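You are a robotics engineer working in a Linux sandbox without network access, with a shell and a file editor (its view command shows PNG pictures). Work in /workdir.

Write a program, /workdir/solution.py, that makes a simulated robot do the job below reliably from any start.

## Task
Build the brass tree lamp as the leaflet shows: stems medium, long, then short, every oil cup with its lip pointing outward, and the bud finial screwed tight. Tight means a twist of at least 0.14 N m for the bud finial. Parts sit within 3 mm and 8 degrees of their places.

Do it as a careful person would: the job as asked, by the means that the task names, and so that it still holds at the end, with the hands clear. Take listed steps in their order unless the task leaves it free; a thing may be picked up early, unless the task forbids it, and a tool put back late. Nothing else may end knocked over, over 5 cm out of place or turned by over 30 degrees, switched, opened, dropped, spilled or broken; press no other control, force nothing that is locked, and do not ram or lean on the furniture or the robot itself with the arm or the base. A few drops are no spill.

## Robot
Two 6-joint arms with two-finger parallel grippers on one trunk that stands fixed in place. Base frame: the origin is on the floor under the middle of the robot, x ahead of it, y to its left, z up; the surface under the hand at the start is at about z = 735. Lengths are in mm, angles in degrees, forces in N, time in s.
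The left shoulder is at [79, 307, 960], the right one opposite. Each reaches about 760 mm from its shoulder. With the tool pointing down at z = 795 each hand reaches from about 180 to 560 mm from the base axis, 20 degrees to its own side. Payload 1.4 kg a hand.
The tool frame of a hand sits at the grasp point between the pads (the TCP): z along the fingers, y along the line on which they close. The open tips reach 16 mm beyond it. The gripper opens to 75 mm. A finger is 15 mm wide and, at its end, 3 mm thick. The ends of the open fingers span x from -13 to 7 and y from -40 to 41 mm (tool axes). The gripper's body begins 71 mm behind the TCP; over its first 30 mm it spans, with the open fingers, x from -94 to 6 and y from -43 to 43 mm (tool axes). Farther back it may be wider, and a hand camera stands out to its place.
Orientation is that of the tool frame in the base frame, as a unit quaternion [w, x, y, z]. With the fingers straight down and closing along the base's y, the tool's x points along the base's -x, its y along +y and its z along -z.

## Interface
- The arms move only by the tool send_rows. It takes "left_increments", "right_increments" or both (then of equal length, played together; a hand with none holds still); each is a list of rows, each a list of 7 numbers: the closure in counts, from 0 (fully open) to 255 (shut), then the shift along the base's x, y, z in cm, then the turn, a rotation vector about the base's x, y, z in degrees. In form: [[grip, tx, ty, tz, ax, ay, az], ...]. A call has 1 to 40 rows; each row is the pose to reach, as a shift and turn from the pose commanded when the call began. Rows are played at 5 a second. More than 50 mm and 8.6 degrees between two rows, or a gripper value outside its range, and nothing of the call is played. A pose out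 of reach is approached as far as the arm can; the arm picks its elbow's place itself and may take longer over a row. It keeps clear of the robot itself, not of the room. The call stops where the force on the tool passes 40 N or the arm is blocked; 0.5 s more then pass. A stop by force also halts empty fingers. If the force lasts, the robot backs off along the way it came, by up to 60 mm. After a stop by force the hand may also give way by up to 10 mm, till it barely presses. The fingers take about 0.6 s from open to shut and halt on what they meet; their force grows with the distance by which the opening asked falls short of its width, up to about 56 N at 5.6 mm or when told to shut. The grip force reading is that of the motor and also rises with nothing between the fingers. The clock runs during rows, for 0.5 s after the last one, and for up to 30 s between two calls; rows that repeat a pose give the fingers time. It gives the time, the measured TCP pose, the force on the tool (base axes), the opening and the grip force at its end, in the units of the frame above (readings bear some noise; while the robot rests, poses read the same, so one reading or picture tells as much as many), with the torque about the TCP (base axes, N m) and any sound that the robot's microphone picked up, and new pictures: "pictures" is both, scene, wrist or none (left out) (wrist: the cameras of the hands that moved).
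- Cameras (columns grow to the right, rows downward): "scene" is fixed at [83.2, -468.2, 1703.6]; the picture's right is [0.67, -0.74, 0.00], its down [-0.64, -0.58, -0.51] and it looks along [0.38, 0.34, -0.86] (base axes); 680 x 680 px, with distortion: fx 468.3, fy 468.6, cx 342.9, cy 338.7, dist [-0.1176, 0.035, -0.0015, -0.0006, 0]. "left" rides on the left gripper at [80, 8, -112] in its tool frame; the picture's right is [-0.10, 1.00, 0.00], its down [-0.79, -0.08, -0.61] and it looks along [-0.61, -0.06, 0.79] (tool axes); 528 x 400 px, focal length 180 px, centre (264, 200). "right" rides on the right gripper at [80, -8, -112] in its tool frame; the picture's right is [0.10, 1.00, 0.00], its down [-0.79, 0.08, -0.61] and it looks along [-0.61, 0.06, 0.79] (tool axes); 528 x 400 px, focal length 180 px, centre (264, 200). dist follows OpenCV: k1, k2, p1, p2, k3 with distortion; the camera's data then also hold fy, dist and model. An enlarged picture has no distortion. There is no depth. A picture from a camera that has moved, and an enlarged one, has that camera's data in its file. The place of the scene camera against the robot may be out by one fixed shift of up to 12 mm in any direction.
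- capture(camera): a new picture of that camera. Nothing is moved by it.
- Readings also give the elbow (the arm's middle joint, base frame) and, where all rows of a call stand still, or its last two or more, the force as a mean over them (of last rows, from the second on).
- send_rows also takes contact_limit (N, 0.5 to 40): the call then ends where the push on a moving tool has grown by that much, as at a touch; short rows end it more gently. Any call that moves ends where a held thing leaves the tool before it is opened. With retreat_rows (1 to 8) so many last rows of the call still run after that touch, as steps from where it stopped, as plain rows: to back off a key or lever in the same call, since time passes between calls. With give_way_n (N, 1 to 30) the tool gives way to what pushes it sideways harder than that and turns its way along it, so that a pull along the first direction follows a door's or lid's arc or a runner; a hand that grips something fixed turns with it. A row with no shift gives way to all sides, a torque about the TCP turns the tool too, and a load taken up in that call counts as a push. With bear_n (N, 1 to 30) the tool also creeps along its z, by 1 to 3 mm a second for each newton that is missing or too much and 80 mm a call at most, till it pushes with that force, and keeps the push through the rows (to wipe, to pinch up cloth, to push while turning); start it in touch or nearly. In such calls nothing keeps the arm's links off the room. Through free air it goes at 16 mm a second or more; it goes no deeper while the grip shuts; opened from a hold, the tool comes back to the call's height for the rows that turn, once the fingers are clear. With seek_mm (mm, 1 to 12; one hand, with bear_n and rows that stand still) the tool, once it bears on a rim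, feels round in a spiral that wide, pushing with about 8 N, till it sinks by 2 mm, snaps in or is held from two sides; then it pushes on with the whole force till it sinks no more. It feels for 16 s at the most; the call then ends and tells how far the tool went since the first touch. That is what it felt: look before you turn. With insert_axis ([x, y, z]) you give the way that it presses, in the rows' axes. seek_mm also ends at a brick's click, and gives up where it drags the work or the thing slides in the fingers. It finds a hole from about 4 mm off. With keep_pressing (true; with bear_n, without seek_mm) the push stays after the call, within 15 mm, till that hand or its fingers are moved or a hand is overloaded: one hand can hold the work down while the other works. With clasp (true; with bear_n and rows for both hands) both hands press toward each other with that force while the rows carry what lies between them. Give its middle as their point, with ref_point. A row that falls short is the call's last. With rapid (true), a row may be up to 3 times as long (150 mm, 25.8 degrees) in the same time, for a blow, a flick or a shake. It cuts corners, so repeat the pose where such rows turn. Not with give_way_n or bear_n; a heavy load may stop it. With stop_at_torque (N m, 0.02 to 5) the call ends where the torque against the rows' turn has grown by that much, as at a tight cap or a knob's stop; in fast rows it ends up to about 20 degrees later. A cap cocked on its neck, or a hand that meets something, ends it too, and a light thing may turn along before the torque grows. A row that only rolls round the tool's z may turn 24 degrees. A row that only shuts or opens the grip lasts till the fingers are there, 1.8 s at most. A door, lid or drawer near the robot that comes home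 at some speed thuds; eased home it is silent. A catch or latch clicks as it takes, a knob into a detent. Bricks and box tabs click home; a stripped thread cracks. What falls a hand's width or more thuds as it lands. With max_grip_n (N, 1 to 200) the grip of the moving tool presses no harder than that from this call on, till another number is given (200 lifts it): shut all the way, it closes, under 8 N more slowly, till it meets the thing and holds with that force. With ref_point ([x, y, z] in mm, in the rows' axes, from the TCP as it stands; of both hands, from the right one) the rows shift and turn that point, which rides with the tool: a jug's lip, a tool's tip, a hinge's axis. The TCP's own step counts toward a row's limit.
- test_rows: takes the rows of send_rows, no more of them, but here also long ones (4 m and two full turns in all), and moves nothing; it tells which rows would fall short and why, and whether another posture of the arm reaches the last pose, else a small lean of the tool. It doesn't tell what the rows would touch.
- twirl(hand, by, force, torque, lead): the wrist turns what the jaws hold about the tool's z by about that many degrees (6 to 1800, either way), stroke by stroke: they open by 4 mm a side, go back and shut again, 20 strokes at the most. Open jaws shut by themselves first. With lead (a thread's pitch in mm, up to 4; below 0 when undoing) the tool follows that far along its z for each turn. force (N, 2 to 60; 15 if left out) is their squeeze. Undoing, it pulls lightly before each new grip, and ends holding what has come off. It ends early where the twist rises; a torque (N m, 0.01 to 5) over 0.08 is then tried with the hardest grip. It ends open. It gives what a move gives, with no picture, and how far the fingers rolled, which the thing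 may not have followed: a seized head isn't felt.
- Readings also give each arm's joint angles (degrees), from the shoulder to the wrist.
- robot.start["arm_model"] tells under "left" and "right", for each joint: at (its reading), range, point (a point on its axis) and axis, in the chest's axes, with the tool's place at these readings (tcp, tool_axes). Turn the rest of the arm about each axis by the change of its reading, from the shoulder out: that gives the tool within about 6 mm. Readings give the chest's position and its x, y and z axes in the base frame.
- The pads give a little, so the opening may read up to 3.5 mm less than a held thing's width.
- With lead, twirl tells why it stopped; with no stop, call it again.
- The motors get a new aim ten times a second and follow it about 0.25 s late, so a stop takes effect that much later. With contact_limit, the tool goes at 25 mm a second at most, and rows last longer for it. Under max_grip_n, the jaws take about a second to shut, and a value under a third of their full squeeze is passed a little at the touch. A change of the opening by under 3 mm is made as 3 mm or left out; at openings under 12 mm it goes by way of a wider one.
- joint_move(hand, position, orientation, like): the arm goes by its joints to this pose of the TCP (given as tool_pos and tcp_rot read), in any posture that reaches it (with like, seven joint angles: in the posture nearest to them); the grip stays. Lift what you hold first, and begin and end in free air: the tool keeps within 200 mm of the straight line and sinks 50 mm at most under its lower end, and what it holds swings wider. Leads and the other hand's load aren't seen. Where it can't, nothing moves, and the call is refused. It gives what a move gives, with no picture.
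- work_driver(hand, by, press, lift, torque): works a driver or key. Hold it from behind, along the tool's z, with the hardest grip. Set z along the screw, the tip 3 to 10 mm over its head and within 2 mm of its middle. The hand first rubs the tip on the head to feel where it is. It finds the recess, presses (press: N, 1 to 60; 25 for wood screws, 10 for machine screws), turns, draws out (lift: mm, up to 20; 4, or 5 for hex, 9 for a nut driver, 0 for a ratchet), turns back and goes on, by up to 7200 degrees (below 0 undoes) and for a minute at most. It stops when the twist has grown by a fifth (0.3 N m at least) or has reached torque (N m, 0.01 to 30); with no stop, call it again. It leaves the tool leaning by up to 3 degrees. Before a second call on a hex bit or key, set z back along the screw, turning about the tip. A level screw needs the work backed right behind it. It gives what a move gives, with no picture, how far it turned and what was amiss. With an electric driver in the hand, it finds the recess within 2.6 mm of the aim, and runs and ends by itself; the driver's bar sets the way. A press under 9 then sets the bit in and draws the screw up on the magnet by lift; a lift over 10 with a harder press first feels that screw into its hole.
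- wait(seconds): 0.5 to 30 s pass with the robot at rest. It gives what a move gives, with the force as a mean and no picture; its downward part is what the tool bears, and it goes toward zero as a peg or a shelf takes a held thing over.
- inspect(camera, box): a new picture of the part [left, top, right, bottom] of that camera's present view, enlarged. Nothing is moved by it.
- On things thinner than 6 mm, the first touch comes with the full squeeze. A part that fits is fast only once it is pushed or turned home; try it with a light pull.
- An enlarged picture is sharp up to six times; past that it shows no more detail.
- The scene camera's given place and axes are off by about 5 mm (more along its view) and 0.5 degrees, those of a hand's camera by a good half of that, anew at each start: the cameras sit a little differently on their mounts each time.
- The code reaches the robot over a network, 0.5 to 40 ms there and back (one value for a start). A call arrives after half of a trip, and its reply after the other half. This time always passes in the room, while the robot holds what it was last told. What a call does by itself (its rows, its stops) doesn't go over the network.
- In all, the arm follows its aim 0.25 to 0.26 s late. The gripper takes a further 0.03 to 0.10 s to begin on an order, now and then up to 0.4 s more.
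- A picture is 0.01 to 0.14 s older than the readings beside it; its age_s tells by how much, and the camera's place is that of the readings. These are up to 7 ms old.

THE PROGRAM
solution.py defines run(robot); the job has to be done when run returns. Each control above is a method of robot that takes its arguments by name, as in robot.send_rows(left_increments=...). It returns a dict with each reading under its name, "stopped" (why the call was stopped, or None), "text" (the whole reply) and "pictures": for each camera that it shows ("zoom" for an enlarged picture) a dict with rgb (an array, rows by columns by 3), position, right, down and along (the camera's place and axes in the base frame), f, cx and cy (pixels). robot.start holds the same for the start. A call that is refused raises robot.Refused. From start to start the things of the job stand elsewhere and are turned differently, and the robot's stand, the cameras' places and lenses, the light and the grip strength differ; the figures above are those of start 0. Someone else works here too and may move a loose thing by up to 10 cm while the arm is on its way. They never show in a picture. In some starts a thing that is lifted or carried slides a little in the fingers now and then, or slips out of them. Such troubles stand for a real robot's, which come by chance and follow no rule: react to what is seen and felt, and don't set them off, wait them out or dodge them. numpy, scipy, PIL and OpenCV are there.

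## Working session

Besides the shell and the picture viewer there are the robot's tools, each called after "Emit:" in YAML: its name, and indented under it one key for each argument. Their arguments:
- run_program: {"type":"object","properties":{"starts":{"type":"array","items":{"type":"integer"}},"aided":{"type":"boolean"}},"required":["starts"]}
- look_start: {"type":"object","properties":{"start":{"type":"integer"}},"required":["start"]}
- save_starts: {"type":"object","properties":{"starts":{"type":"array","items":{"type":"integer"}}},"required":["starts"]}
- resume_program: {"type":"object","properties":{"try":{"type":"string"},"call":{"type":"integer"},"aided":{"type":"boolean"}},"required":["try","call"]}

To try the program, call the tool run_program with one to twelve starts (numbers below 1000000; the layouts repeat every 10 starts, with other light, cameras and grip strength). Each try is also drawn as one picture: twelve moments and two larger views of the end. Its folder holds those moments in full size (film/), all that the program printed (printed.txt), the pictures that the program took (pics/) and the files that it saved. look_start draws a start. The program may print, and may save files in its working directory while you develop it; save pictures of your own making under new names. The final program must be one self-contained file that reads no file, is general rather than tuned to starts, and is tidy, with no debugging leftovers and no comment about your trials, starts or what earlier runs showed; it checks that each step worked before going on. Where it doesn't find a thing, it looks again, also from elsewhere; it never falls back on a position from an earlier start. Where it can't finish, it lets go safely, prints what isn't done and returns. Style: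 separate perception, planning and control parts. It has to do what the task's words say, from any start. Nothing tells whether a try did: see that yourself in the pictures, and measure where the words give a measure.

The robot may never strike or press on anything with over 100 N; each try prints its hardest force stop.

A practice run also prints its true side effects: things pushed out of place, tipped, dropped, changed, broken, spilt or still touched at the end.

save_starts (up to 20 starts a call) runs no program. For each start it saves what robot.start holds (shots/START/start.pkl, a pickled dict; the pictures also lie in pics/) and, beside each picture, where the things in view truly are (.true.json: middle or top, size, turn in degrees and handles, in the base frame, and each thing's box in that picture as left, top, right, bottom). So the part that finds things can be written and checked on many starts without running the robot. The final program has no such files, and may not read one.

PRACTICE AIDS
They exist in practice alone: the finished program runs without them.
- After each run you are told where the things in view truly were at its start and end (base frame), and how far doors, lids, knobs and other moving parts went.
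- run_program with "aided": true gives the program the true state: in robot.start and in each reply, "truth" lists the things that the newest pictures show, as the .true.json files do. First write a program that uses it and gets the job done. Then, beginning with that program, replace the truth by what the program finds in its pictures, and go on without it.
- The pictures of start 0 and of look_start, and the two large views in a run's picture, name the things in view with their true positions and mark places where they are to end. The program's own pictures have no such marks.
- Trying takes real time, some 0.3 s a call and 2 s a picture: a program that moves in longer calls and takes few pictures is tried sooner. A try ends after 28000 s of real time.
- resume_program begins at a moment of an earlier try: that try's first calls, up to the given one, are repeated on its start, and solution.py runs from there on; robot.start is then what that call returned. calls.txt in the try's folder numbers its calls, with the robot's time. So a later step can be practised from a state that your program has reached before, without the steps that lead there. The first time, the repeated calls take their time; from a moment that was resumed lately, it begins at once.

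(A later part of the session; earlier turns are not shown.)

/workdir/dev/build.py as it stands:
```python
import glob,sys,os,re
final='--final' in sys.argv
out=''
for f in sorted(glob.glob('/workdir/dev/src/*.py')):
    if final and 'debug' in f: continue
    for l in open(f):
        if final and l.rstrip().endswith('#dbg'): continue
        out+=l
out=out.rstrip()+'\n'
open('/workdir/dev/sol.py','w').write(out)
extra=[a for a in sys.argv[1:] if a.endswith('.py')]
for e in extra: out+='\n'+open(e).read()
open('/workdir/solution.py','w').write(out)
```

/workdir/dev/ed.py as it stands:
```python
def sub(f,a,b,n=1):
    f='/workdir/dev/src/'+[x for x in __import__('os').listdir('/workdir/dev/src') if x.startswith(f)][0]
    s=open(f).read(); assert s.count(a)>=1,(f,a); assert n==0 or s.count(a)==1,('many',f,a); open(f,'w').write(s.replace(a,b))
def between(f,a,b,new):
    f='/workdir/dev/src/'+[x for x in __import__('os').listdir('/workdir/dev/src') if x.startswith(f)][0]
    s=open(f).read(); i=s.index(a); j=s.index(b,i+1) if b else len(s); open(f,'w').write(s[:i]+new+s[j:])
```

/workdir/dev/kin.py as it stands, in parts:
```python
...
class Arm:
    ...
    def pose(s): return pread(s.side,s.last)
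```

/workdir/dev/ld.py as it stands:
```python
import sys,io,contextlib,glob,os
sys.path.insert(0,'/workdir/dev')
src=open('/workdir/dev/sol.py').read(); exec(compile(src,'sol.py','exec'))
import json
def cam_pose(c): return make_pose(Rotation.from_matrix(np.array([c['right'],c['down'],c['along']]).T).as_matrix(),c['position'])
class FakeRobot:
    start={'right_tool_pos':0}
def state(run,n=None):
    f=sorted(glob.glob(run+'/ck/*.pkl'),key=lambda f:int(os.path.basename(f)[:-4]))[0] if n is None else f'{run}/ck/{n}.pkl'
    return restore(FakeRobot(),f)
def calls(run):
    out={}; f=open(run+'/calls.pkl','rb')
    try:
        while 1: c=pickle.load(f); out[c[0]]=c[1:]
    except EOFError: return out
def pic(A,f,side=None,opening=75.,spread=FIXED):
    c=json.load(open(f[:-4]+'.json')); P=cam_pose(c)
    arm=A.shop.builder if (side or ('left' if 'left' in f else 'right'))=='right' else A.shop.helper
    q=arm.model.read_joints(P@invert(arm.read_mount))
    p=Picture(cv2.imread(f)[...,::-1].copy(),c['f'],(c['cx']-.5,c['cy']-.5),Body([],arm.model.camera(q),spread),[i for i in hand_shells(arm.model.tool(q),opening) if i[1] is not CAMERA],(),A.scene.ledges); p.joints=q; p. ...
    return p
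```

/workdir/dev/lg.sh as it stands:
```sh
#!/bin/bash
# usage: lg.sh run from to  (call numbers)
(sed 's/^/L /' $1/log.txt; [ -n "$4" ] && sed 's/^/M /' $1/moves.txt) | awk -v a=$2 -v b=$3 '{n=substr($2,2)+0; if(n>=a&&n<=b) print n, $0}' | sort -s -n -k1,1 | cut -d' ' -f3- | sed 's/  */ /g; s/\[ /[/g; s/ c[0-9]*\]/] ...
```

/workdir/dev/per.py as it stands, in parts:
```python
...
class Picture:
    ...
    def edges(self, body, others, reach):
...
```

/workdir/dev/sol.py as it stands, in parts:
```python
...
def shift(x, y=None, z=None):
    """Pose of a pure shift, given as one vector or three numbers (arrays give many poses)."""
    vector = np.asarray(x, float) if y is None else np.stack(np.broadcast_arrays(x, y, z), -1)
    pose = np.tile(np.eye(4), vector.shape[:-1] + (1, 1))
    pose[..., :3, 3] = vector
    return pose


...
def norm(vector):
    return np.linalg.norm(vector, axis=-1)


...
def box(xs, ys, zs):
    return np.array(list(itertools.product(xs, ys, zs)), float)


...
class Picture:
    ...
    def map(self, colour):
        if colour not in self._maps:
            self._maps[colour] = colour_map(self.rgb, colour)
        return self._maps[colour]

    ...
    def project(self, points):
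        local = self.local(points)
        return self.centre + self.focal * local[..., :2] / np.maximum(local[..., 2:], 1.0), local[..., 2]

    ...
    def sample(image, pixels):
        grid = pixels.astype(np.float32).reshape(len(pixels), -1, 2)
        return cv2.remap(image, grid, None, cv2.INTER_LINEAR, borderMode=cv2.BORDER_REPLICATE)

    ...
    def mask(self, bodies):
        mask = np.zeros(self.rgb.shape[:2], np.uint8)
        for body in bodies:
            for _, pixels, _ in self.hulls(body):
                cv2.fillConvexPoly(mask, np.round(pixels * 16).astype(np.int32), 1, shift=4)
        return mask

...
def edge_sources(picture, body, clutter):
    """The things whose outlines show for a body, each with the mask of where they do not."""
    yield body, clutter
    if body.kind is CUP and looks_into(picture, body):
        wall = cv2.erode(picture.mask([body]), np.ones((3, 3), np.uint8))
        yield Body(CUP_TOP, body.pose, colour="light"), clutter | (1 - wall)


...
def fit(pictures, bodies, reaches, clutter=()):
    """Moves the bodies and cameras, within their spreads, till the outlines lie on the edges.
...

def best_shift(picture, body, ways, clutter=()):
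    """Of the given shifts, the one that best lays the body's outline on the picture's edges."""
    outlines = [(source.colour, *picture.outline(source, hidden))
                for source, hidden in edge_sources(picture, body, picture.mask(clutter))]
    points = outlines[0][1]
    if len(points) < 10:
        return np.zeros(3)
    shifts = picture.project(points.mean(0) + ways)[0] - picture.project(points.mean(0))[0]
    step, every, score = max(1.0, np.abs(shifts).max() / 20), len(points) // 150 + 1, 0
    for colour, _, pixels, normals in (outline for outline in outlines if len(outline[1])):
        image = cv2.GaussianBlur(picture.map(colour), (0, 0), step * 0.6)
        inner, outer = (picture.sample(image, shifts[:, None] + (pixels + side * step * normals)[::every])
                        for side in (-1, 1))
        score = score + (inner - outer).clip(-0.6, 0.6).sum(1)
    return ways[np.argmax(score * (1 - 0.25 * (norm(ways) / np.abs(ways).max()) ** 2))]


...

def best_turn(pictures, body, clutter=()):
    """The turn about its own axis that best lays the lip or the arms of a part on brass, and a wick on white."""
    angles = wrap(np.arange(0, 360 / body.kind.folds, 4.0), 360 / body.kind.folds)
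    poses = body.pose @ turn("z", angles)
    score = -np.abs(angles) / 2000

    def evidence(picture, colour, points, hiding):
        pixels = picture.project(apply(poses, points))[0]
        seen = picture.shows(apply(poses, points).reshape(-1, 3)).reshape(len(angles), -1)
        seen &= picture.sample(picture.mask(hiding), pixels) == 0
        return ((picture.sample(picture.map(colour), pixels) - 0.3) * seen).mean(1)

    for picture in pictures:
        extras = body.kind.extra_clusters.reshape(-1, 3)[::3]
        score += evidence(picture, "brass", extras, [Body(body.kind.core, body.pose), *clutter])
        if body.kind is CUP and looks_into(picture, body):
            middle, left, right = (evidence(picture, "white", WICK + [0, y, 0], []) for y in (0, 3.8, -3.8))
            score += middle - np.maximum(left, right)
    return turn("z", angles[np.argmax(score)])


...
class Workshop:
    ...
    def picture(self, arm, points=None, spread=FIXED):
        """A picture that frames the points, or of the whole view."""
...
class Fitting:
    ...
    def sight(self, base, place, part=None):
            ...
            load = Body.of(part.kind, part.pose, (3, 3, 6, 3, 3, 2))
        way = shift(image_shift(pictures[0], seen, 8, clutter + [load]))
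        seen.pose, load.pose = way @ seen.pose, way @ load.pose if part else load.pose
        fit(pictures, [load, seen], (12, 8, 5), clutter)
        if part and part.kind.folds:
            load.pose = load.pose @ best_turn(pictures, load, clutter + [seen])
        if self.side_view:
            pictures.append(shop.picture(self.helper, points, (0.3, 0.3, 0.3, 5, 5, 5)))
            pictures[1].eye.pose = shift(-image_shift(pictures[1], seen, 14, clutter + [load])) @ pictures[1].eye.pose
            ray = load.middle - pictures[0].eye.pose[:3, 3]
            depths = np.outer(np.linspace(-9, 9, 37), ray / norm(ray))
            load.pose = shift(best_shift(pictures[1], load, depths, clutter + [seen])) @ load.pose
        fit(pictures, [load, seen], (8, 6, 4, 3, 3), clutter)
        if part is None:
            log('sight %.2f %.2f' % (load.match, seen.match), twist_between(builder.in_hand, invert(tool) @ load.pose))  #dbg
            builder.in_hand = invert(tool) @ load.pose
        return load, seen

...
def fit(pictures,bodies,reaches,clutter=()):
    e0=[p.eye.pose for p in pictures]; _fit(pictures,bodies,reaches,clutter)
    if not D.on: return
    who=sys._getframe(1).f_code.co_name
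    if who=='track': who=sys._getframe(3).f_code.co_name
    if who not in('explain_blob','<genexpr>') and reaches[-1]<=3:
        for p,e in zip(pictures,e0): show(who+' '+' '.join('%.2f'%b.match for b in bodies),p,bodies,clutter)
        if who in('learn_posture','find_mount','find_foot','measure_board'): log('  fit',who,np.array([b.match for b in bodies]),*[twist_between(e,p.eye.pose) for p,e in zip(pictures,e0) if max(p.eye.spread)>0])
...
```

```bash
cd /workdir/dev && python3 ev2.py 017_start22 103; dev=1 ../dev/lg.sh ../runs/017_start22 94 112 | cut -c1-140;  ../dev/lg.sh ../runs/017_start29 74 95 | grep "line up" | cut -c1-140
```

```text
(12, 8, 5) [array([ 478.2 , -312.13,  989.44]), array([ 478.29, -311.41,  746.87])] [np.float64(0.88), np.float64(0.92)]
(8, 6, 4, 3, 3) [array([ 478.56, -312.17,  989.49]), array([ 476.35, -310.99,  747.13])] [np.float64(0.62), np.float64(0.95)]
[95 145s] in hand medium stem 0.85 [-0.15 0.62 0.23 0.36 -0.22 -0.38] width 36.0
[99 150s] sight 0.90 0.96 [-0.14 0.42 -0.36 0.6 -0.11 -0.46]
[99 150s] line up [0.43 -0.35 -0. 0.31 0.45 -3.71] base [0.26 0.16 0.05 -0.99 2.04 0.14]
[102 151s] sight 0.60 0.96 [-0.18 -0.67 0.21 -0.45 0.13 0.51]
[102 151s] line up [0.07 0.5 0. -2.73 0.47 -0.75] base [0.11 0.18 0. -2.43 0.74 0.15]
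[105 152s] sight 0.89 0.96 [-0.07 0.69 -0.06 -0.06 0.02 0.07]
[105 152s] line up [0.16 -0.3 -0. 1.34 0.2 0.93] base [0.26 0.23 0.03 -0.41 1.56 0.34]
[108 153s] sight 0.89 0.96 [-0.24 0.04 -0.31 0.37 -0.09 -0.46]
[108 153s] line up [-0.19 -0.16 -0. 0.34 -0.58 -0.57] base [0.28 0.19 -0.08 -0.69 2.34 -0.24]
[110 157s] inserted 25.3 of 24.6
[110 157s] entered F [0.5 0.7 -1.3] M [0. 0.09 0.] lag [0.06 2.39 -0.15 -6.85 -0.63 -7.45]
[77 128s] line up [-0.27 -0.06 -0. -4.3 -1.48 -4.] base [0.16 -0.04 0. -3.69 -1.29 1.8]
[80 130s] line up [0.58 0.28 -0. 5.69 0.62 -0.82] base [0.14 0.1 0.13 1.65 0.3 0.83]
[83 131s] line up [0.06 -0.18 -0. 3.69 0. -0.28] base [0.16 0.13 0. 2.32 -0.64 0.34]
[86 132s] line up [0.02 0.14 0. -4.55 -0.87 -0.1] base [0.17 -0.01 -0.02 -2.86 -1.12 1.48]
[89 134s] line up [-0.04 -0.03 0. 2.53 -0.16 -0.95] base [0.08 0.1 -0.03 1.66 -1.39 0.34]
[92 135s] line up [0.05 0.43 0. -1.04 -0.27 -1.4] base [0.13 0.04 0.02 -0.93 -1.2 -0.17]
```

View /workdir/view/a.png

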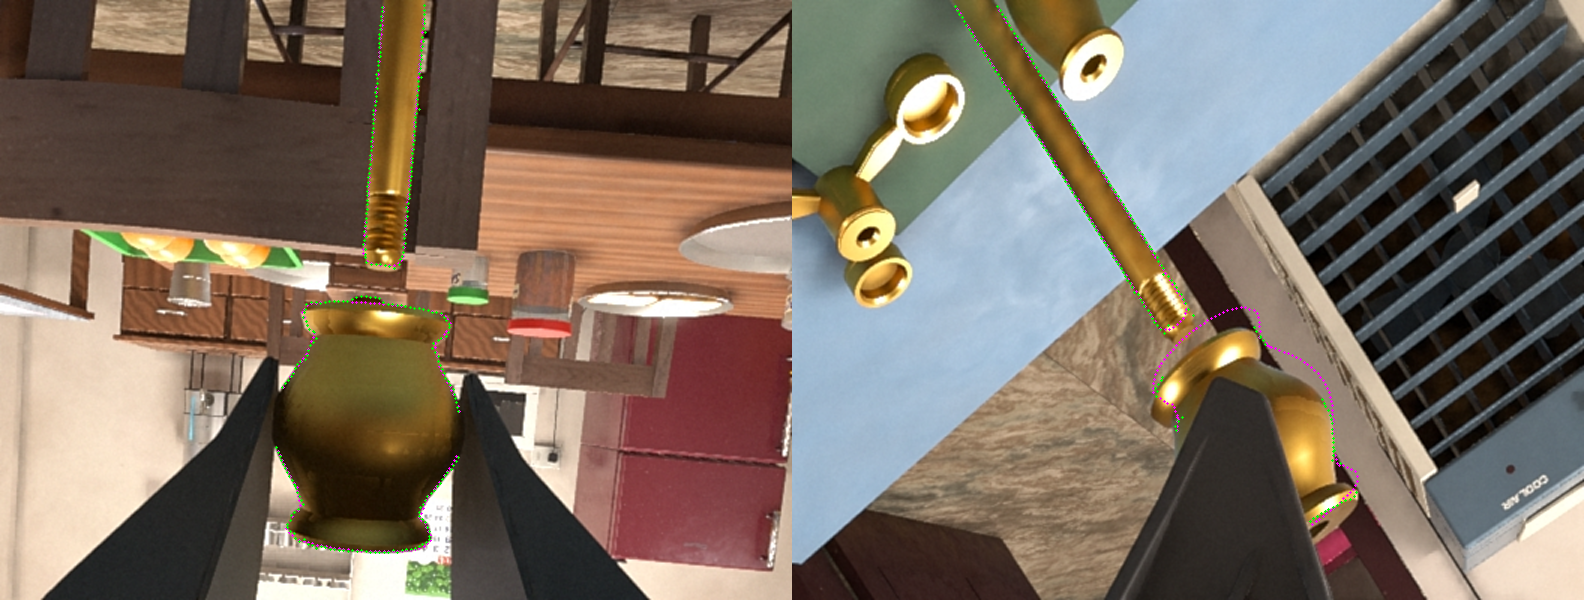

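```bash
cd /workdir/dev && cat > e4.py <<'E'
from ed import *
between('c_','def best_shift(','def best_turn(','''def edge_scores(picture, body, ways, clutter=()):
    """How well the body's outline lies on the picture's edges after each of the shifts."""
    outlines = [(source.colour, *picture.outline(source, hidden))
                for source, hidden in edge_sources(picture, body, picture.mask(clutter))]
    points = outlines[0][1]
    if len(points) < 10:
        return np.ones(len(ways))
    shifts = picture.project(points.mean(0) + ways)[0] - picture.project(points.mean(0))[0]
    step, every, scores = max(1.0, np.abs(shifts).max() / 25), len(points) // 150 + 1, 0
    for colour, _, pixels, normals in (outline for outline in outlines if len(outline[1])):
        image = cv2.GaussianBlur(picture.map(colour), (0, 0), step * 0.6)
        inner, outer = (picture.sample(image, shifts[:, None] + (pixels + side * step * normals)[::every])
                        for side in (-1, 1))
        scores = scores + (inner - outer).clip(-0.6, 0.6).sum(1)
    return scores


def ways_across(picture, radius):
    """Shifts across the view, up to radius mm, and how much each is favoured."""
    steps = np.linspace(-radius, radius, 41)
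    ways = box(steps, steps, [0]) @ picture.eye.pose[:3, :3].T
    return ways, 1 - 0.25 * (norm(ways) / radius) ** 2


def image_shift(picture, body, radius, clutter=()):
    """The shift across the view, up to radius mm, that best lays the body's outline on the picture's edges."""
    ways, favour = ways_across(picture, radius)
    return ways[np.argmax(edge_scores(picture, body, ways, clutter) * favour)]


def align_side_view(picture, base, part, first_eye, clutter):
    """Shifts the camera of a second picture, and the part along the first one's line of sight, till both bodies fit."""
    ways, favour = ways_across(picture, 14)
    depths, ray = np.linspace(-8, 8, 17), part.middle - first_eye.pose[:3, 3]
    slides = np.outer(depths, ray / norm(ray))
    scores = edge_scores(picture, part, (slides[:, None] + ways).reshape(-1, 3), [base, *clutter]).reshape(len(depths), -1)
    scores = (scores * (1 - (depths[:, None] / 20) ** 2) + edge_scores(picture, base, ways, [part, *clutter])) * favour
    slide, way = np.unravel_index(np.argmax(scores), scores.shape)
    picture.eye.pose, part.pose = shift(-ways[way]) @ picture.eye.pose, shift(slides[slide]) @ part.pose


''')
between('g_','''            pictures[1].eye.pose = shift(-image''','''        fit(pictures, [load, seen], (8, 6, 4, 3, 3), clutter)''','''            align_side_view(pictures[1], seen, load, pictures[0].eye, clutter)
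''')
E
python3 e4.py; cd ..; python3 dev/build.py; cd dev; RUNS="017_start22 017_start25 017_start29 017_start21"; time python3 ev.py cup $RUNS | tail -1; ALL=1 python3 ev.py stem $RUNS | cut -c1-75;  ALL=1 python3 ev.py crown $RUNS | tail -1
```

```text
mean [ 0.62  0.01  1.72 77.88 -0.54] sd [ 0.62  0.85  0.57 10.05  1.68] max [ 2.25  1.79  3.01 96.25  3.4 ]
22 97 medium * side 0.87 0.95 err(depth,across,z) [ 0.4 -1.2  1. ] tilt 0.6
22 100 medium   side 0.87 0.96 err(depth,across,z) [ 1.2 -1.   0.3] tilt 0.
22 103 medium   side 0.88 0.96 err(depth,across,z) [ 0.5 -1.   0.7] tilt 0.
22 106 medium   side 0.86 0.97 err(depth,across,z) [ 0.5 -1.6  0.7] tilt 0.
25 121 medium * side 0.93 0.96 err(depth,across,z) [ 0.1 -0.5  0.5] tilt 0.
25 124 medium   side 0.94 0.95 err(depth,across,z) [ 0.5 -0.4  0.2] tilt 0.
25 127 medium   side 0.92 0.97 err(depth,across,z) [ 0.5 -0.2  0.6] tilt 0.
25 416 long s * side 0.96 0.93 err(depth,across,z) [ 0.7 -0.5  0.4] tilt 0.
25 419 long s   side 0.95 0.95 err(depth,across,z) [1.  0.1 1. ] tilt 0.3/1
29 75 medium * side 0.88 0.94 err(depth,across,z) [ 0.2 -0.7 -0.7] tilt 0.4
29 78 medium   side 0.85 0.94 err(depth,across,z) [ 0.3 -0.2 -0. ] tilt 0.8
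29 81 medium   side 0.85 0.93 err(depth,across,z) [ 0.5 -0.2 -0.7] tilt 0.2
29 84 medium   side 0.85 0.96 err(depth,across,z) [ 0.  -0.9 -0.7] tilt 0.5
29 87 medium   side 0.86 0.91 err(depth,across,z) [ 0.8 -0.1  0. ] tilt 0.3
29 90 medium   side 0.82 0.95 err(depth,across,z) [-0.1 -0.3  0.4] tilt 0.5
21 97 medium * side 0.91 0.90 err(depth,across,z) [ 0.9 -0.9  0.6] tilt 0.2
21 100 medium   side 0.90 0.89 err(depth,across,z) [ 0.7 -1.2  0.8] tilt 0.
mean [  0.52  -0.62   0.29  88.67 -20.66] sd [ 0.35  0.46  0.54  3.9  57.81
mean [ 0.74  0.12  0.28 89.57  0.29] sd [0.1  0.31 0.42 0.78 0.12] max [ 0.87  0.46  0.81 90.96  0.52]
real	0m9.851s
user	0m9.664s
sys	0m0.344s
```

```bash
cd /workdir; wc -l dev/src/*; ls runs | tail -20
```

```text
   190 dev/src/a_geometry.py
   204 dev/src/b_models.py
   515 dev/src/c_vision.py
   503 dev/src/d_planning.py
   161 dev/src/e_control.py
   286 dev/src/f_job.py
   550 dev/src/g_build.py
    86 dev/src/y_debug.py
  2495 total
008_start0
008_start4
008_start7
009_start0
009_start7
010_start0
010_start7
011_start0
011_start7
012_start0
012_start1
012_start3
013_start1
014_start1
015_start1
016_start1
017_start21
017_start22
017_start25
017_start29
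```

```bash
cd /workdir; cat dev/src/a_geometry.py dev/src/b_models.py
```

```text
"""Builds the brass tree lamp.

The arm nearer to the lamp foot (the builder) fits every part. The other arm (the helper)
brings the parts that the builder cannot reach and lends its camera as a side view.
Lengths are in mm, angles in degrees; a pose is a 4 x 4 matrix in the base frame.
"""
import copy
import functools
import heapq
import itertools

import cv2
import numpy as np
from scipy.optimize import least_squares, linear_sum_assignment
from scipy.spatial import ConvexHull
from scipy.spatial.distance import cdist
from scipy.spatial.transform import Rotation

cv2.setNumThreads(1)

# ======================================================================================
# Geometry
# ======================================================================================

UP = np.array([0.0, 0.0, 1.0])


def shift(x, y=None, z=None):
    """Pose of a pure shift, given as one vector or three numbers (arrays give many poses)."""
    vector = np.asarray(x, float) if y is None else np.stack(np.broadcast_arrays(x, y, z), -1)
    pose = np.tile(np.eye(4), vector.shape[:-1] + (1, 1))
    pose[..., :3, 3] = vector
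    return pose


def turn(axis, angle):
    """Pose of a pure turn about "x", "y" or "z" (an array of angles gives many poses)."""
    i, j = {"x": (1, 2), "y": (2, 0), "z": (0, 1)}[axis]
    angle = np.radians(angle)
    pose = np.tile(np.eye(4), np.shape(angle) + (1, 1))
    pose[..., i, i] = pose[..., j, j] = np.cos(angle)
    pose[..., j, i] = np.sin(angle)
    pose[..., i, j] = -np.sin(angle)
    return pose


def turn_about(point, angle):
    """Pose of a turn about the upright line through the point."""
    return shift(point) @ turn("z", angle) @ shift(-point)


def make_pose(rotation, position):
    pose = shift(position)
    pose[:3, :3] = rotation
    return pose


def invert(pose):
    return np.linalg.inv(pose)


def apply(pose, points):
    return points @ np.swapaxes(pose[..., :3, :3], -1, -2) + pose[..., None, :3, 3]


def nudge(pose, twist):
    """The pose turned about its own origin by twist[:3] and shifted by twist[3:]."""
    rotation = Rotation.from_rotvec(twist[:3], degrees=True).as_matrix()
    return make_pose(rotation @ pose[:3, :3], pose[:3, 3] + twist[3:])


def twist_between(start, end):
    """The twist that nudges start onto end."""
    rotation = Rotation.from_matrix(end[..., :3, :3] @ np.swapaxes(start[..., :3, :3], -1, -2))
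    return np.concatenate([rotation.as_rotvec(degrees=True), end[..., :3, 3] - start[..., :3, 3]], -1)


def norm(vector):
    return np.linalg.norm(vector, axis=-1)


def wrap(angle, period=360.0):
    return (angle + period / 2) % period - period / 2


def bearing(vector):
    return np.degrees(np.arctan2(vector[..., 1], vector[..., 0]))


def heading(angle):
    return turn("z", angle)[..., :3, 0]


def angle_between(a, b):
    return np.degrees(np.arctan2(norm(np.cross(a, b)), np.sum(a * b, -1)))


def tilt_of(pose):
    return angle_between(pose[..., :3, 2], UP)


def aligned(pose, axis):
    """The pose turned the shortest way till its z lies along the axis."""
    normal = np.cross(pose[:3, 2], axis)
    angle = angle_between(pose[:3, 2], axis)
    return nudge(pose, np.r_[normal / max(norm(normal), 1e-9) * angle, 0, 0, 0])


def tool_attitude(azimuth, pitch):
    """Fingers leaning by pitch from straight down toward the azimuth, closing level."""
    return turn("z", azimuth) @ turn("y", 180.0 - np.asarray(pitch))


def ring(radius, height, count=48):
    return radius * heading(np.arange(count) * 360.0 / count) + height * UP


def box(xs, ys, zs):
    return np.array(list(itertools.product(xs, ys, zs)), float)


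def lathe(profile, count=48):
    """Convex pieces of the solid that a (radius, height) profile sweeps round z."""
    runs = [list(profile[:2])]
    for radius, height in profile[2:]:
        (r0, h0), (r1, h1) = runs[-1][-2:]
        if (r1 - r0) * (height - h1) < (h1 - h0) * (radius - r1):
            runs.append([(r1, h1)])
        runs[-1].append((radius, height))
    return [np.vstack([ring(r, h, count) for r, h in run]) for run in runs]


def strip(stations, low, high):
    """Flat convex piece along x, from (x, half width) stations."""
    return np.vstack([box([x], [-half, half], [low, high]) for x, half in stations])


def thinned(points, spacing):
    return points[np.unique(np.round(points / spacing), axis=0, return_index=True)[1]]


def clustered(points, cell=24.0, size=40):
    """The points in compact groups of equal size, as one array."""
    labels = np.unique(np.floor(points / cell), axis=0, return_inverse=True)[1].ravel()
    groups = [points[labels == label] for label in np.unique(labels)]
    return np.array([np.resize(group[i:i + size], (size, 3))
                     for group in groups for i in range(0, len(group), size)]).reshape(-1, size, 3)


class Convex:
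    """A convex solid, for distances, lines of sight and points spread over its surface."""

    def __init__(self, corners):
        self.corners = corners
        self.hull = ConvexHull(corners)
        self.planes = thinned(self.hull.equations, np.array([0.01, 0.01, 0.01, 0.1]))

    def distance(self, points):
        """A lower bound of the distance from outside; negative inside."""
        heights = self.planes[:, :3] @ points.reshape(-1, 3).T + self.planes[:, 3:]
        return heights.max(0).reshape(points.shape[:-1])

    def hides(self, origin, points, margin=0.0):
        """Which of the points have the solid between them and the origin."""
        rate = (points - origin) @ self.planes[:, :3].T
        room = margin - self.planes[:, 3] - self.planes[:, :3] @ origin
        reach = room / np.where(np.abs(rate) < 1e-9, 1e-9, rate)
        enters = np.where(rate < 0, reach, 0).max(1)
        leaves = np.where(rate >= 0, reach, 1).min(1)
        return enters < np.minimum(leaves, 1)

    def surface(self, spacing):
        points = []
        for a, b, c in self.corners[self.hull.simplices]:
            count = int(max(norm(a - b), norm(b - c), norm(c - a)) / spacing) + 2
            u, v = np.triu_indices(count)
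            points.append(a + np.outer(count - 1 - v, b - a) / (count - 1) + np.outer(u, c - a) / (count - 1))
        return thinned(np.vstack([self.corners] + points), spacing)


class Shell:
    """The convex solids of one rigid thing, with a few points on their surfaces."""

    def __init__(self, pieces):
        self.solids = [Convex(piece) for piece in pieces]
        self.points = thinned(np.vstack([solid.surface(35.0) for solid in self.solids]), 1.0)
        self.middle = (self.points.max(0) + self.points.min(0)) / 2
        self.radius = norm(self.points - self.middle).max()


# ======================================================================================
# Models of the kit and of the robot
# ======================================================================================

TABLE_Z = 735.0
BOARD_Z = 747.0
WORK_BOARD = (228.0, 388.0)
PARTS_BOARD = (228.0, 346.5)
TABLE_END = 405.0
PEGS = [(85, 160), (85, -30), (85, -95), (85, -160)]
COLLAR_HEIGHT = 40.0
ROD_HEIGHT = 233.0
SOCKET_FLOOR = 5.0
THREAD_PITCH = 1.2
THREAD_LEAD_IN = 5.3
SOCKET_RIM = 11.0


class Kind:
    """One kind of part. Its frame has the origin in the middle of its underside, z up.

    core: the round convex pieces that the fingers may touch; extras: those they may not.
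    folds: its symmetry about z (0 for round). tilts: the ways in which it comes to rest.
    """

    def __init__(self, name, core, grip_height, grip_width, tilts, extras=(), folds=0,
                 reversible=False, reach=0.0):
        self.name, self.core, self.pieces, self.tilts = name, core, core + list(extras), tilts
        self.grip_height, self.grip_width = grip_height, grip_width
        self.folds, self.reversible, self.reach = folds, reversible, reach
        self.corners = np.vstack(self.pieces)
        self.height = self.corners[:, 2].max()
        self.middle = np.array([0.0, 0.0, self.height / 2])
        self.radius = norm(self.corners - self.middle).max()
        self.flip = shift(self.middle) @ turn("y", 180.0) @ shift(-self.middle)
        self.points = self._surface(self.pieces)
        self.clusters = clustered(self.points)
        self.shell = Shell([piece[::6] if len(piece) >= 96 else piece for piece in self.pieces])
        self.extra_clusters = clustered(self._surface(extras)) if extras else self.clusters[:0]

    def equals(self, pose):
        """The poses in which the part looks the same as in this one."""
        poses = pose @ turn("z", np.arange(0, 360, 360 / self.folds if self.folds else 5.0))
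        return np.concatenate([poses, poses @ self.flip]) if self.reversible else poses

    @staticmethod
    def _surface(pieces):
        coarse = [Convex(piece[::3] if len(piece) >= 96 else piece) for piece in pieces]
        return thinned(np.vstack([solid.surface(5.0) for solid in coarse]), 5.0)


def stem_kind(name, height, half_profile):
    half = [(13.4, 0), (14.3, 1.2), (12.9, 4), (11.6, 4.5)] + half_profile
    profile = half + [(r, height - h) for r, h in half[-2::-1]]
    return Kind(name, lathe(profile), height / 2, 2 * half[-1][0], (0, 90), reversible=True)


def crown_kind(name, arms, reach):
    hub = lathe([(13.5, 0), (13.5, 21.3), (14.6, 22.4), (13.5, 24)])
    socket = lathe([(15.5, 0), (15.5, SOCKET_RIM)])[0] + [reach, 0, 0]
    arm = strip([(12, 3.8), (reach / 2, 6.1), (reach - 13, 3.2)], 0.8, 5.6)
    extras = [apply(turn("z", k * 360.0 / arms), piece) for k in range(arms) for piece in (arm, socket)]
    return Kind(name, hub, 19.0, 27.0, (0,), extras, folds=arms, reach=reach)


MEDIUM = stem_kind("medium stem", 44, [(12.8, 9), (15.4, 13), (17.5, 17), (18.4, 19.8), (18.6, 22)])
LONG = stem_kind("long stem", 60, [(12.6, 12), (13.9, 18), (15.2, 24), (15.7, 30)])
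SHORT = stem_kind("short stem", 28, [(12.6, 7.5), (14.5, 10), (15.9, 12), (16.3, 14)])
LOWER_CROWN = crown_kind("four-armed crown", 4, 80.0)
UPPER_CROWN = crown_kind("three-armed crown", 3, 56.0)
CUP = Kind("oil cup",
           lathe([(10.3, 0), (11.3, 1), (11.3, 7.5), (18.1, 11.4), (21.1, 16.3), (21.1, 22.5), (21.6, 24)]),
           20.0, 41.0, (0, 53, 180), [strip([(19, 8), (33.5, 1.0)], 18.4, 24)], folds=1)
CUP_TOP = [ring(21.3, 24), strip([(19, 8), (33.5, 1.0)], 24, 24)]
WICK = np.vstack([np.linspace((5, 0, 16), (19, 0, 23.5), 10), np.linspace((21, 0, 24), (31, 0, 24.5), 7)])
FINIAL = Kind("bud finial",
              lathe([(13.2, 0), (13.9, 1.5), (13.2, 2.8), (13.2, 13), (13.9, 14.3), (13.2, 16), (8, 16.1),
                     (11.6, 21), (13.3, 27), (11.2, 34), (5.7, 43), (0.5, 52)]),
              16.0, 27.0, (0, 90, 120))
FOOT = Kind("lamp foot",
            lathe([(73, 0), (73, 4.4), (65, 9.4), (58, 15), (48, 18.5), (36, 22), (26, 27.5), (18, 34.5),
                   (20.5, 36.5), (20.5, COLLAR_HEIGHT), (3.8, COLLAR_HEIGHT + 0.01),
                   (3.8, ROD_HEIGHT - 1), (2.9, ROD_HEIGHT)], 96),
            0.0, 0.0, (0,))
STACK = [MEDIUM, LOWER_CROWN, LONG, UPPER_CROWN, SHORT, FINIAL]
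KIT = [CUP] * 7 + STACK
CROWN_YAW = {LOWER_CROWN: 45.0, UPPER_CROWN: 0.0}

MAX_OPENING = 75.0
UPPER_ARM, FOREARM, WRIST_LINK, FOREARM_BEND = 264.0, 252.24, 74.0, 13.76
WRIST_TO_TCP = np.array([44.0, 0.0, 166.3])
JOINT_LOW = np.array([-140.0, -88.0, 22.0, -88.0, -88.0, -118.0])
JOINT_HIGH = np.array([140.0, 118.0, 172.0, 88.0, 88.0, 118.0])


FINGER_SECTIONS = [box((-4, 6.3), (0, 2.6), [15.2]), box((-13.4, 6.2), (0, 4.6), [6]),
                   box((-27, 6.4), (0.7, 6.7), [-9.2]), box((-56.4, 6.4), (3.6, 17), [-35]),
                   box((-80, 6.4), (3.6, 25), [-52]), box((-94, 6.4), (3.6, 25), [-64])]
FINGER_PIECES = [np.vstack(FINGER_SECTIONS[first:last]) for first, last in ((0, 3), (2, 4), (3, 6))]
HAND_PIECES = [box((-94, 8), (-44, 44), (-95, -64)),
               np.vstack([ring(32, z, 8) + [-44, 0, 0] for z in (-90, -200)]),
               box((-92, -70), (-22, 22), (-112, -90))]
CAMERA_PIECES = [box((-15, 80), (-6, 6), (-130, -118)),
                 np.vstack([box([x], (-22, 22), [z]) for x, z in ((76, -122), (92, -103), (107, -118), (91, -137))])]
FINGER, HAND, CAMERA = Shell(FINGER_PIECES), Shell(HAND_PIECES), Shell(CAMERA_PIECES)
WRIST = Shell([box((-105, 35), (-40, 40), (-45, 39)), box((-43, 43), (-43, 43), (-117, -40))])
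LOWER_ARM = Shell([box((-56, 42), (-44, 44), (-FOREARM, 0))])


def finger_poses(opening):
    """Both fingers in the tool frame; the second is the mirror image of the first."""
    return [np.diag([1.0, side, 1.0, 1.0]) @ shift(0.0, np.asarray(opening) / 2, 0.0) for side in (1, -1)]


def hand_shells(tool, opening):
    return [(tool, HAND), (tool, CAMERA)] + [(tool @ finger, FINGER) for finger in finger_poses(opening)]


def link_poses(joints):
    """Poses of forearm, wrist and tool in the shoulder's frame."""
    q = np.moveaxis(np.asarray(joints, float), -1, 0)
    elbow = turn("z", q[0]) @ shift(20, 0, 0) @ turn("y", q[1]) @ shift(0, 0, UPPER_ARM)
    forearm = elbow @ turn("y", q[2] - FOREARM_BEND) @ shift(0, 0, FOREARM)
    wrist = forearm @ turn("y", q[3] + FOREARM_BEND) @ shift(0, 0, WRIST_LINK)
    return forearm, wrist, wrist @ turn("x", q[4]) @ turn("z", q[5]) @ shift(WRIST_TO_TCP)


def solve_joints(tool):
    """Elbow-up joints for tool poses in the shoulder's frame; NaN where out of reach."""
    wrist = tool[..., :3, 3] - tool[..., :3, :3] @ WRIST_TO_TCP
    yaw = bearing(wrist)
    axes = turn("z", -yaw) @ tool
    pitch = np.arctan2(axes[..., 0, 2], axes[..., 2, 2]) % (2 * np.pi)
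    out = norm(wrist[..., :2]) - 20 - WRIST_LINK * np.sin(pitch)
    high = wrist[..., 2] - WRIST_LINK * np.cos(pitch)
    cosine = (out ** 2 + high ** 2 - UPPER_ARM ** 2 - FOREARM ** 2) / (2 * UPPER_ARM * FOREARM)
    bend = np.arccos(np.where(np.abs(cosine) <= 1, cosine, np.nan))
    lean = np.arctan2(out, high) - np.arctan2(FOREARM * np.sin(bend), UPPER_ARM + FOREARM * cosine)
    elbow = bend + np.radians(FOREARM_BEND)
    rest = [lean, elbow, pitch - lean - elbow, -np.arcsin(axes[..., 1, 2].clip(-1, 1)),
            np.arctan2(axes[..., 1, 0], axes[..., 1, 1])]
    return np.stack([yaw, *np.degrees(rest)], -1)


class ArmModel:
    """Kinematics of one arm, with the errors that lie between its readings and the truth."""

    ERROR_SPREAD = np.array([0.6, 1.0, 2.0, 25, 25, 10] + [2.0] * 6 + [0.3] * 3 + [1.0] * 3)

    def __init__(self, shoulder, mount):
        self.shoulder, self.mount = shift(shoulder), mount
        self.sightings = []
        self.errors = np.zeros(18)
        self._use(self.errors)

    def _use(self, errors):
        self.base = nudge(self.shoulder, errors[:6])
        self.offsets = errors[6:12]
        self.flange = nudge(np.eye(4), errors[12:])

    def read_joints(self, read_pose):
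        return solve_joints(invert(self.shoulder) @ read_pose)

    def read_pose(self, joints):
        return self.shoulder @ link_poses(joints)[2]

    def links(self, joints):
        forearm, wrist, tool = link_poses(joints + self.offsets)
        return self.base @ forearm, self.base @ wrist, self.base @ tool @ self.flange

    def tool(self, joints):
        return self.links(joints)[2]

    def camera(self, joints):
        return self.tool(joints) @ self.mount

    def shells(self, joints, opening):
        forearm, wrist, tool = self.links(joints)
        return hand_shells(tool, opening) + [(wrist, WRIST), (forearm, LOWER_ARM)]

    def joints_for(self, tool):
        return solve_joints(invert(self.base) @ tool @ invert(self.flange)) - self.offsets

    @staticmethod
    def leeway(joints):
        """Degrees left to the nearest joint limit; negative where out of reach."""
        return np.nan_to_num(np.minimum(joints - JOINT_LOW, JOINT_HIGH - joints).min(-1), nan=-90.0)

    def learn(self, joints, camera, covariance):
        """Takes in one measured camera pose and fits the errors to all of them."""
        covariance = covariance + np.diag([0.12] * 3 + [0.7] * 3) ** 2
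        self.sightings.append((joints, camera, np.linalg.cholesky(np.linalg.inv(covariance)).T))
        all_joints, cameras, weights = (np.array(column) for column in zip(*self.sightings))

        def misfit(scaled):
            self._use(scaled * self.ERROR_SPREAD)
            return np.r_[scaled, (weights @ twist_between(self.camera(all_joints), cameras)[..., None]).ravel()]

        best = least_squares(misfit, self.errors / self.ERROR_SPREAD, loss="soft_l1", f_scale=3.0,
                             ftol=1e-3, max_nfev=20)
        self.errors = best.x * self.ERROR_SPREAD
        self._use(self.errors)
```

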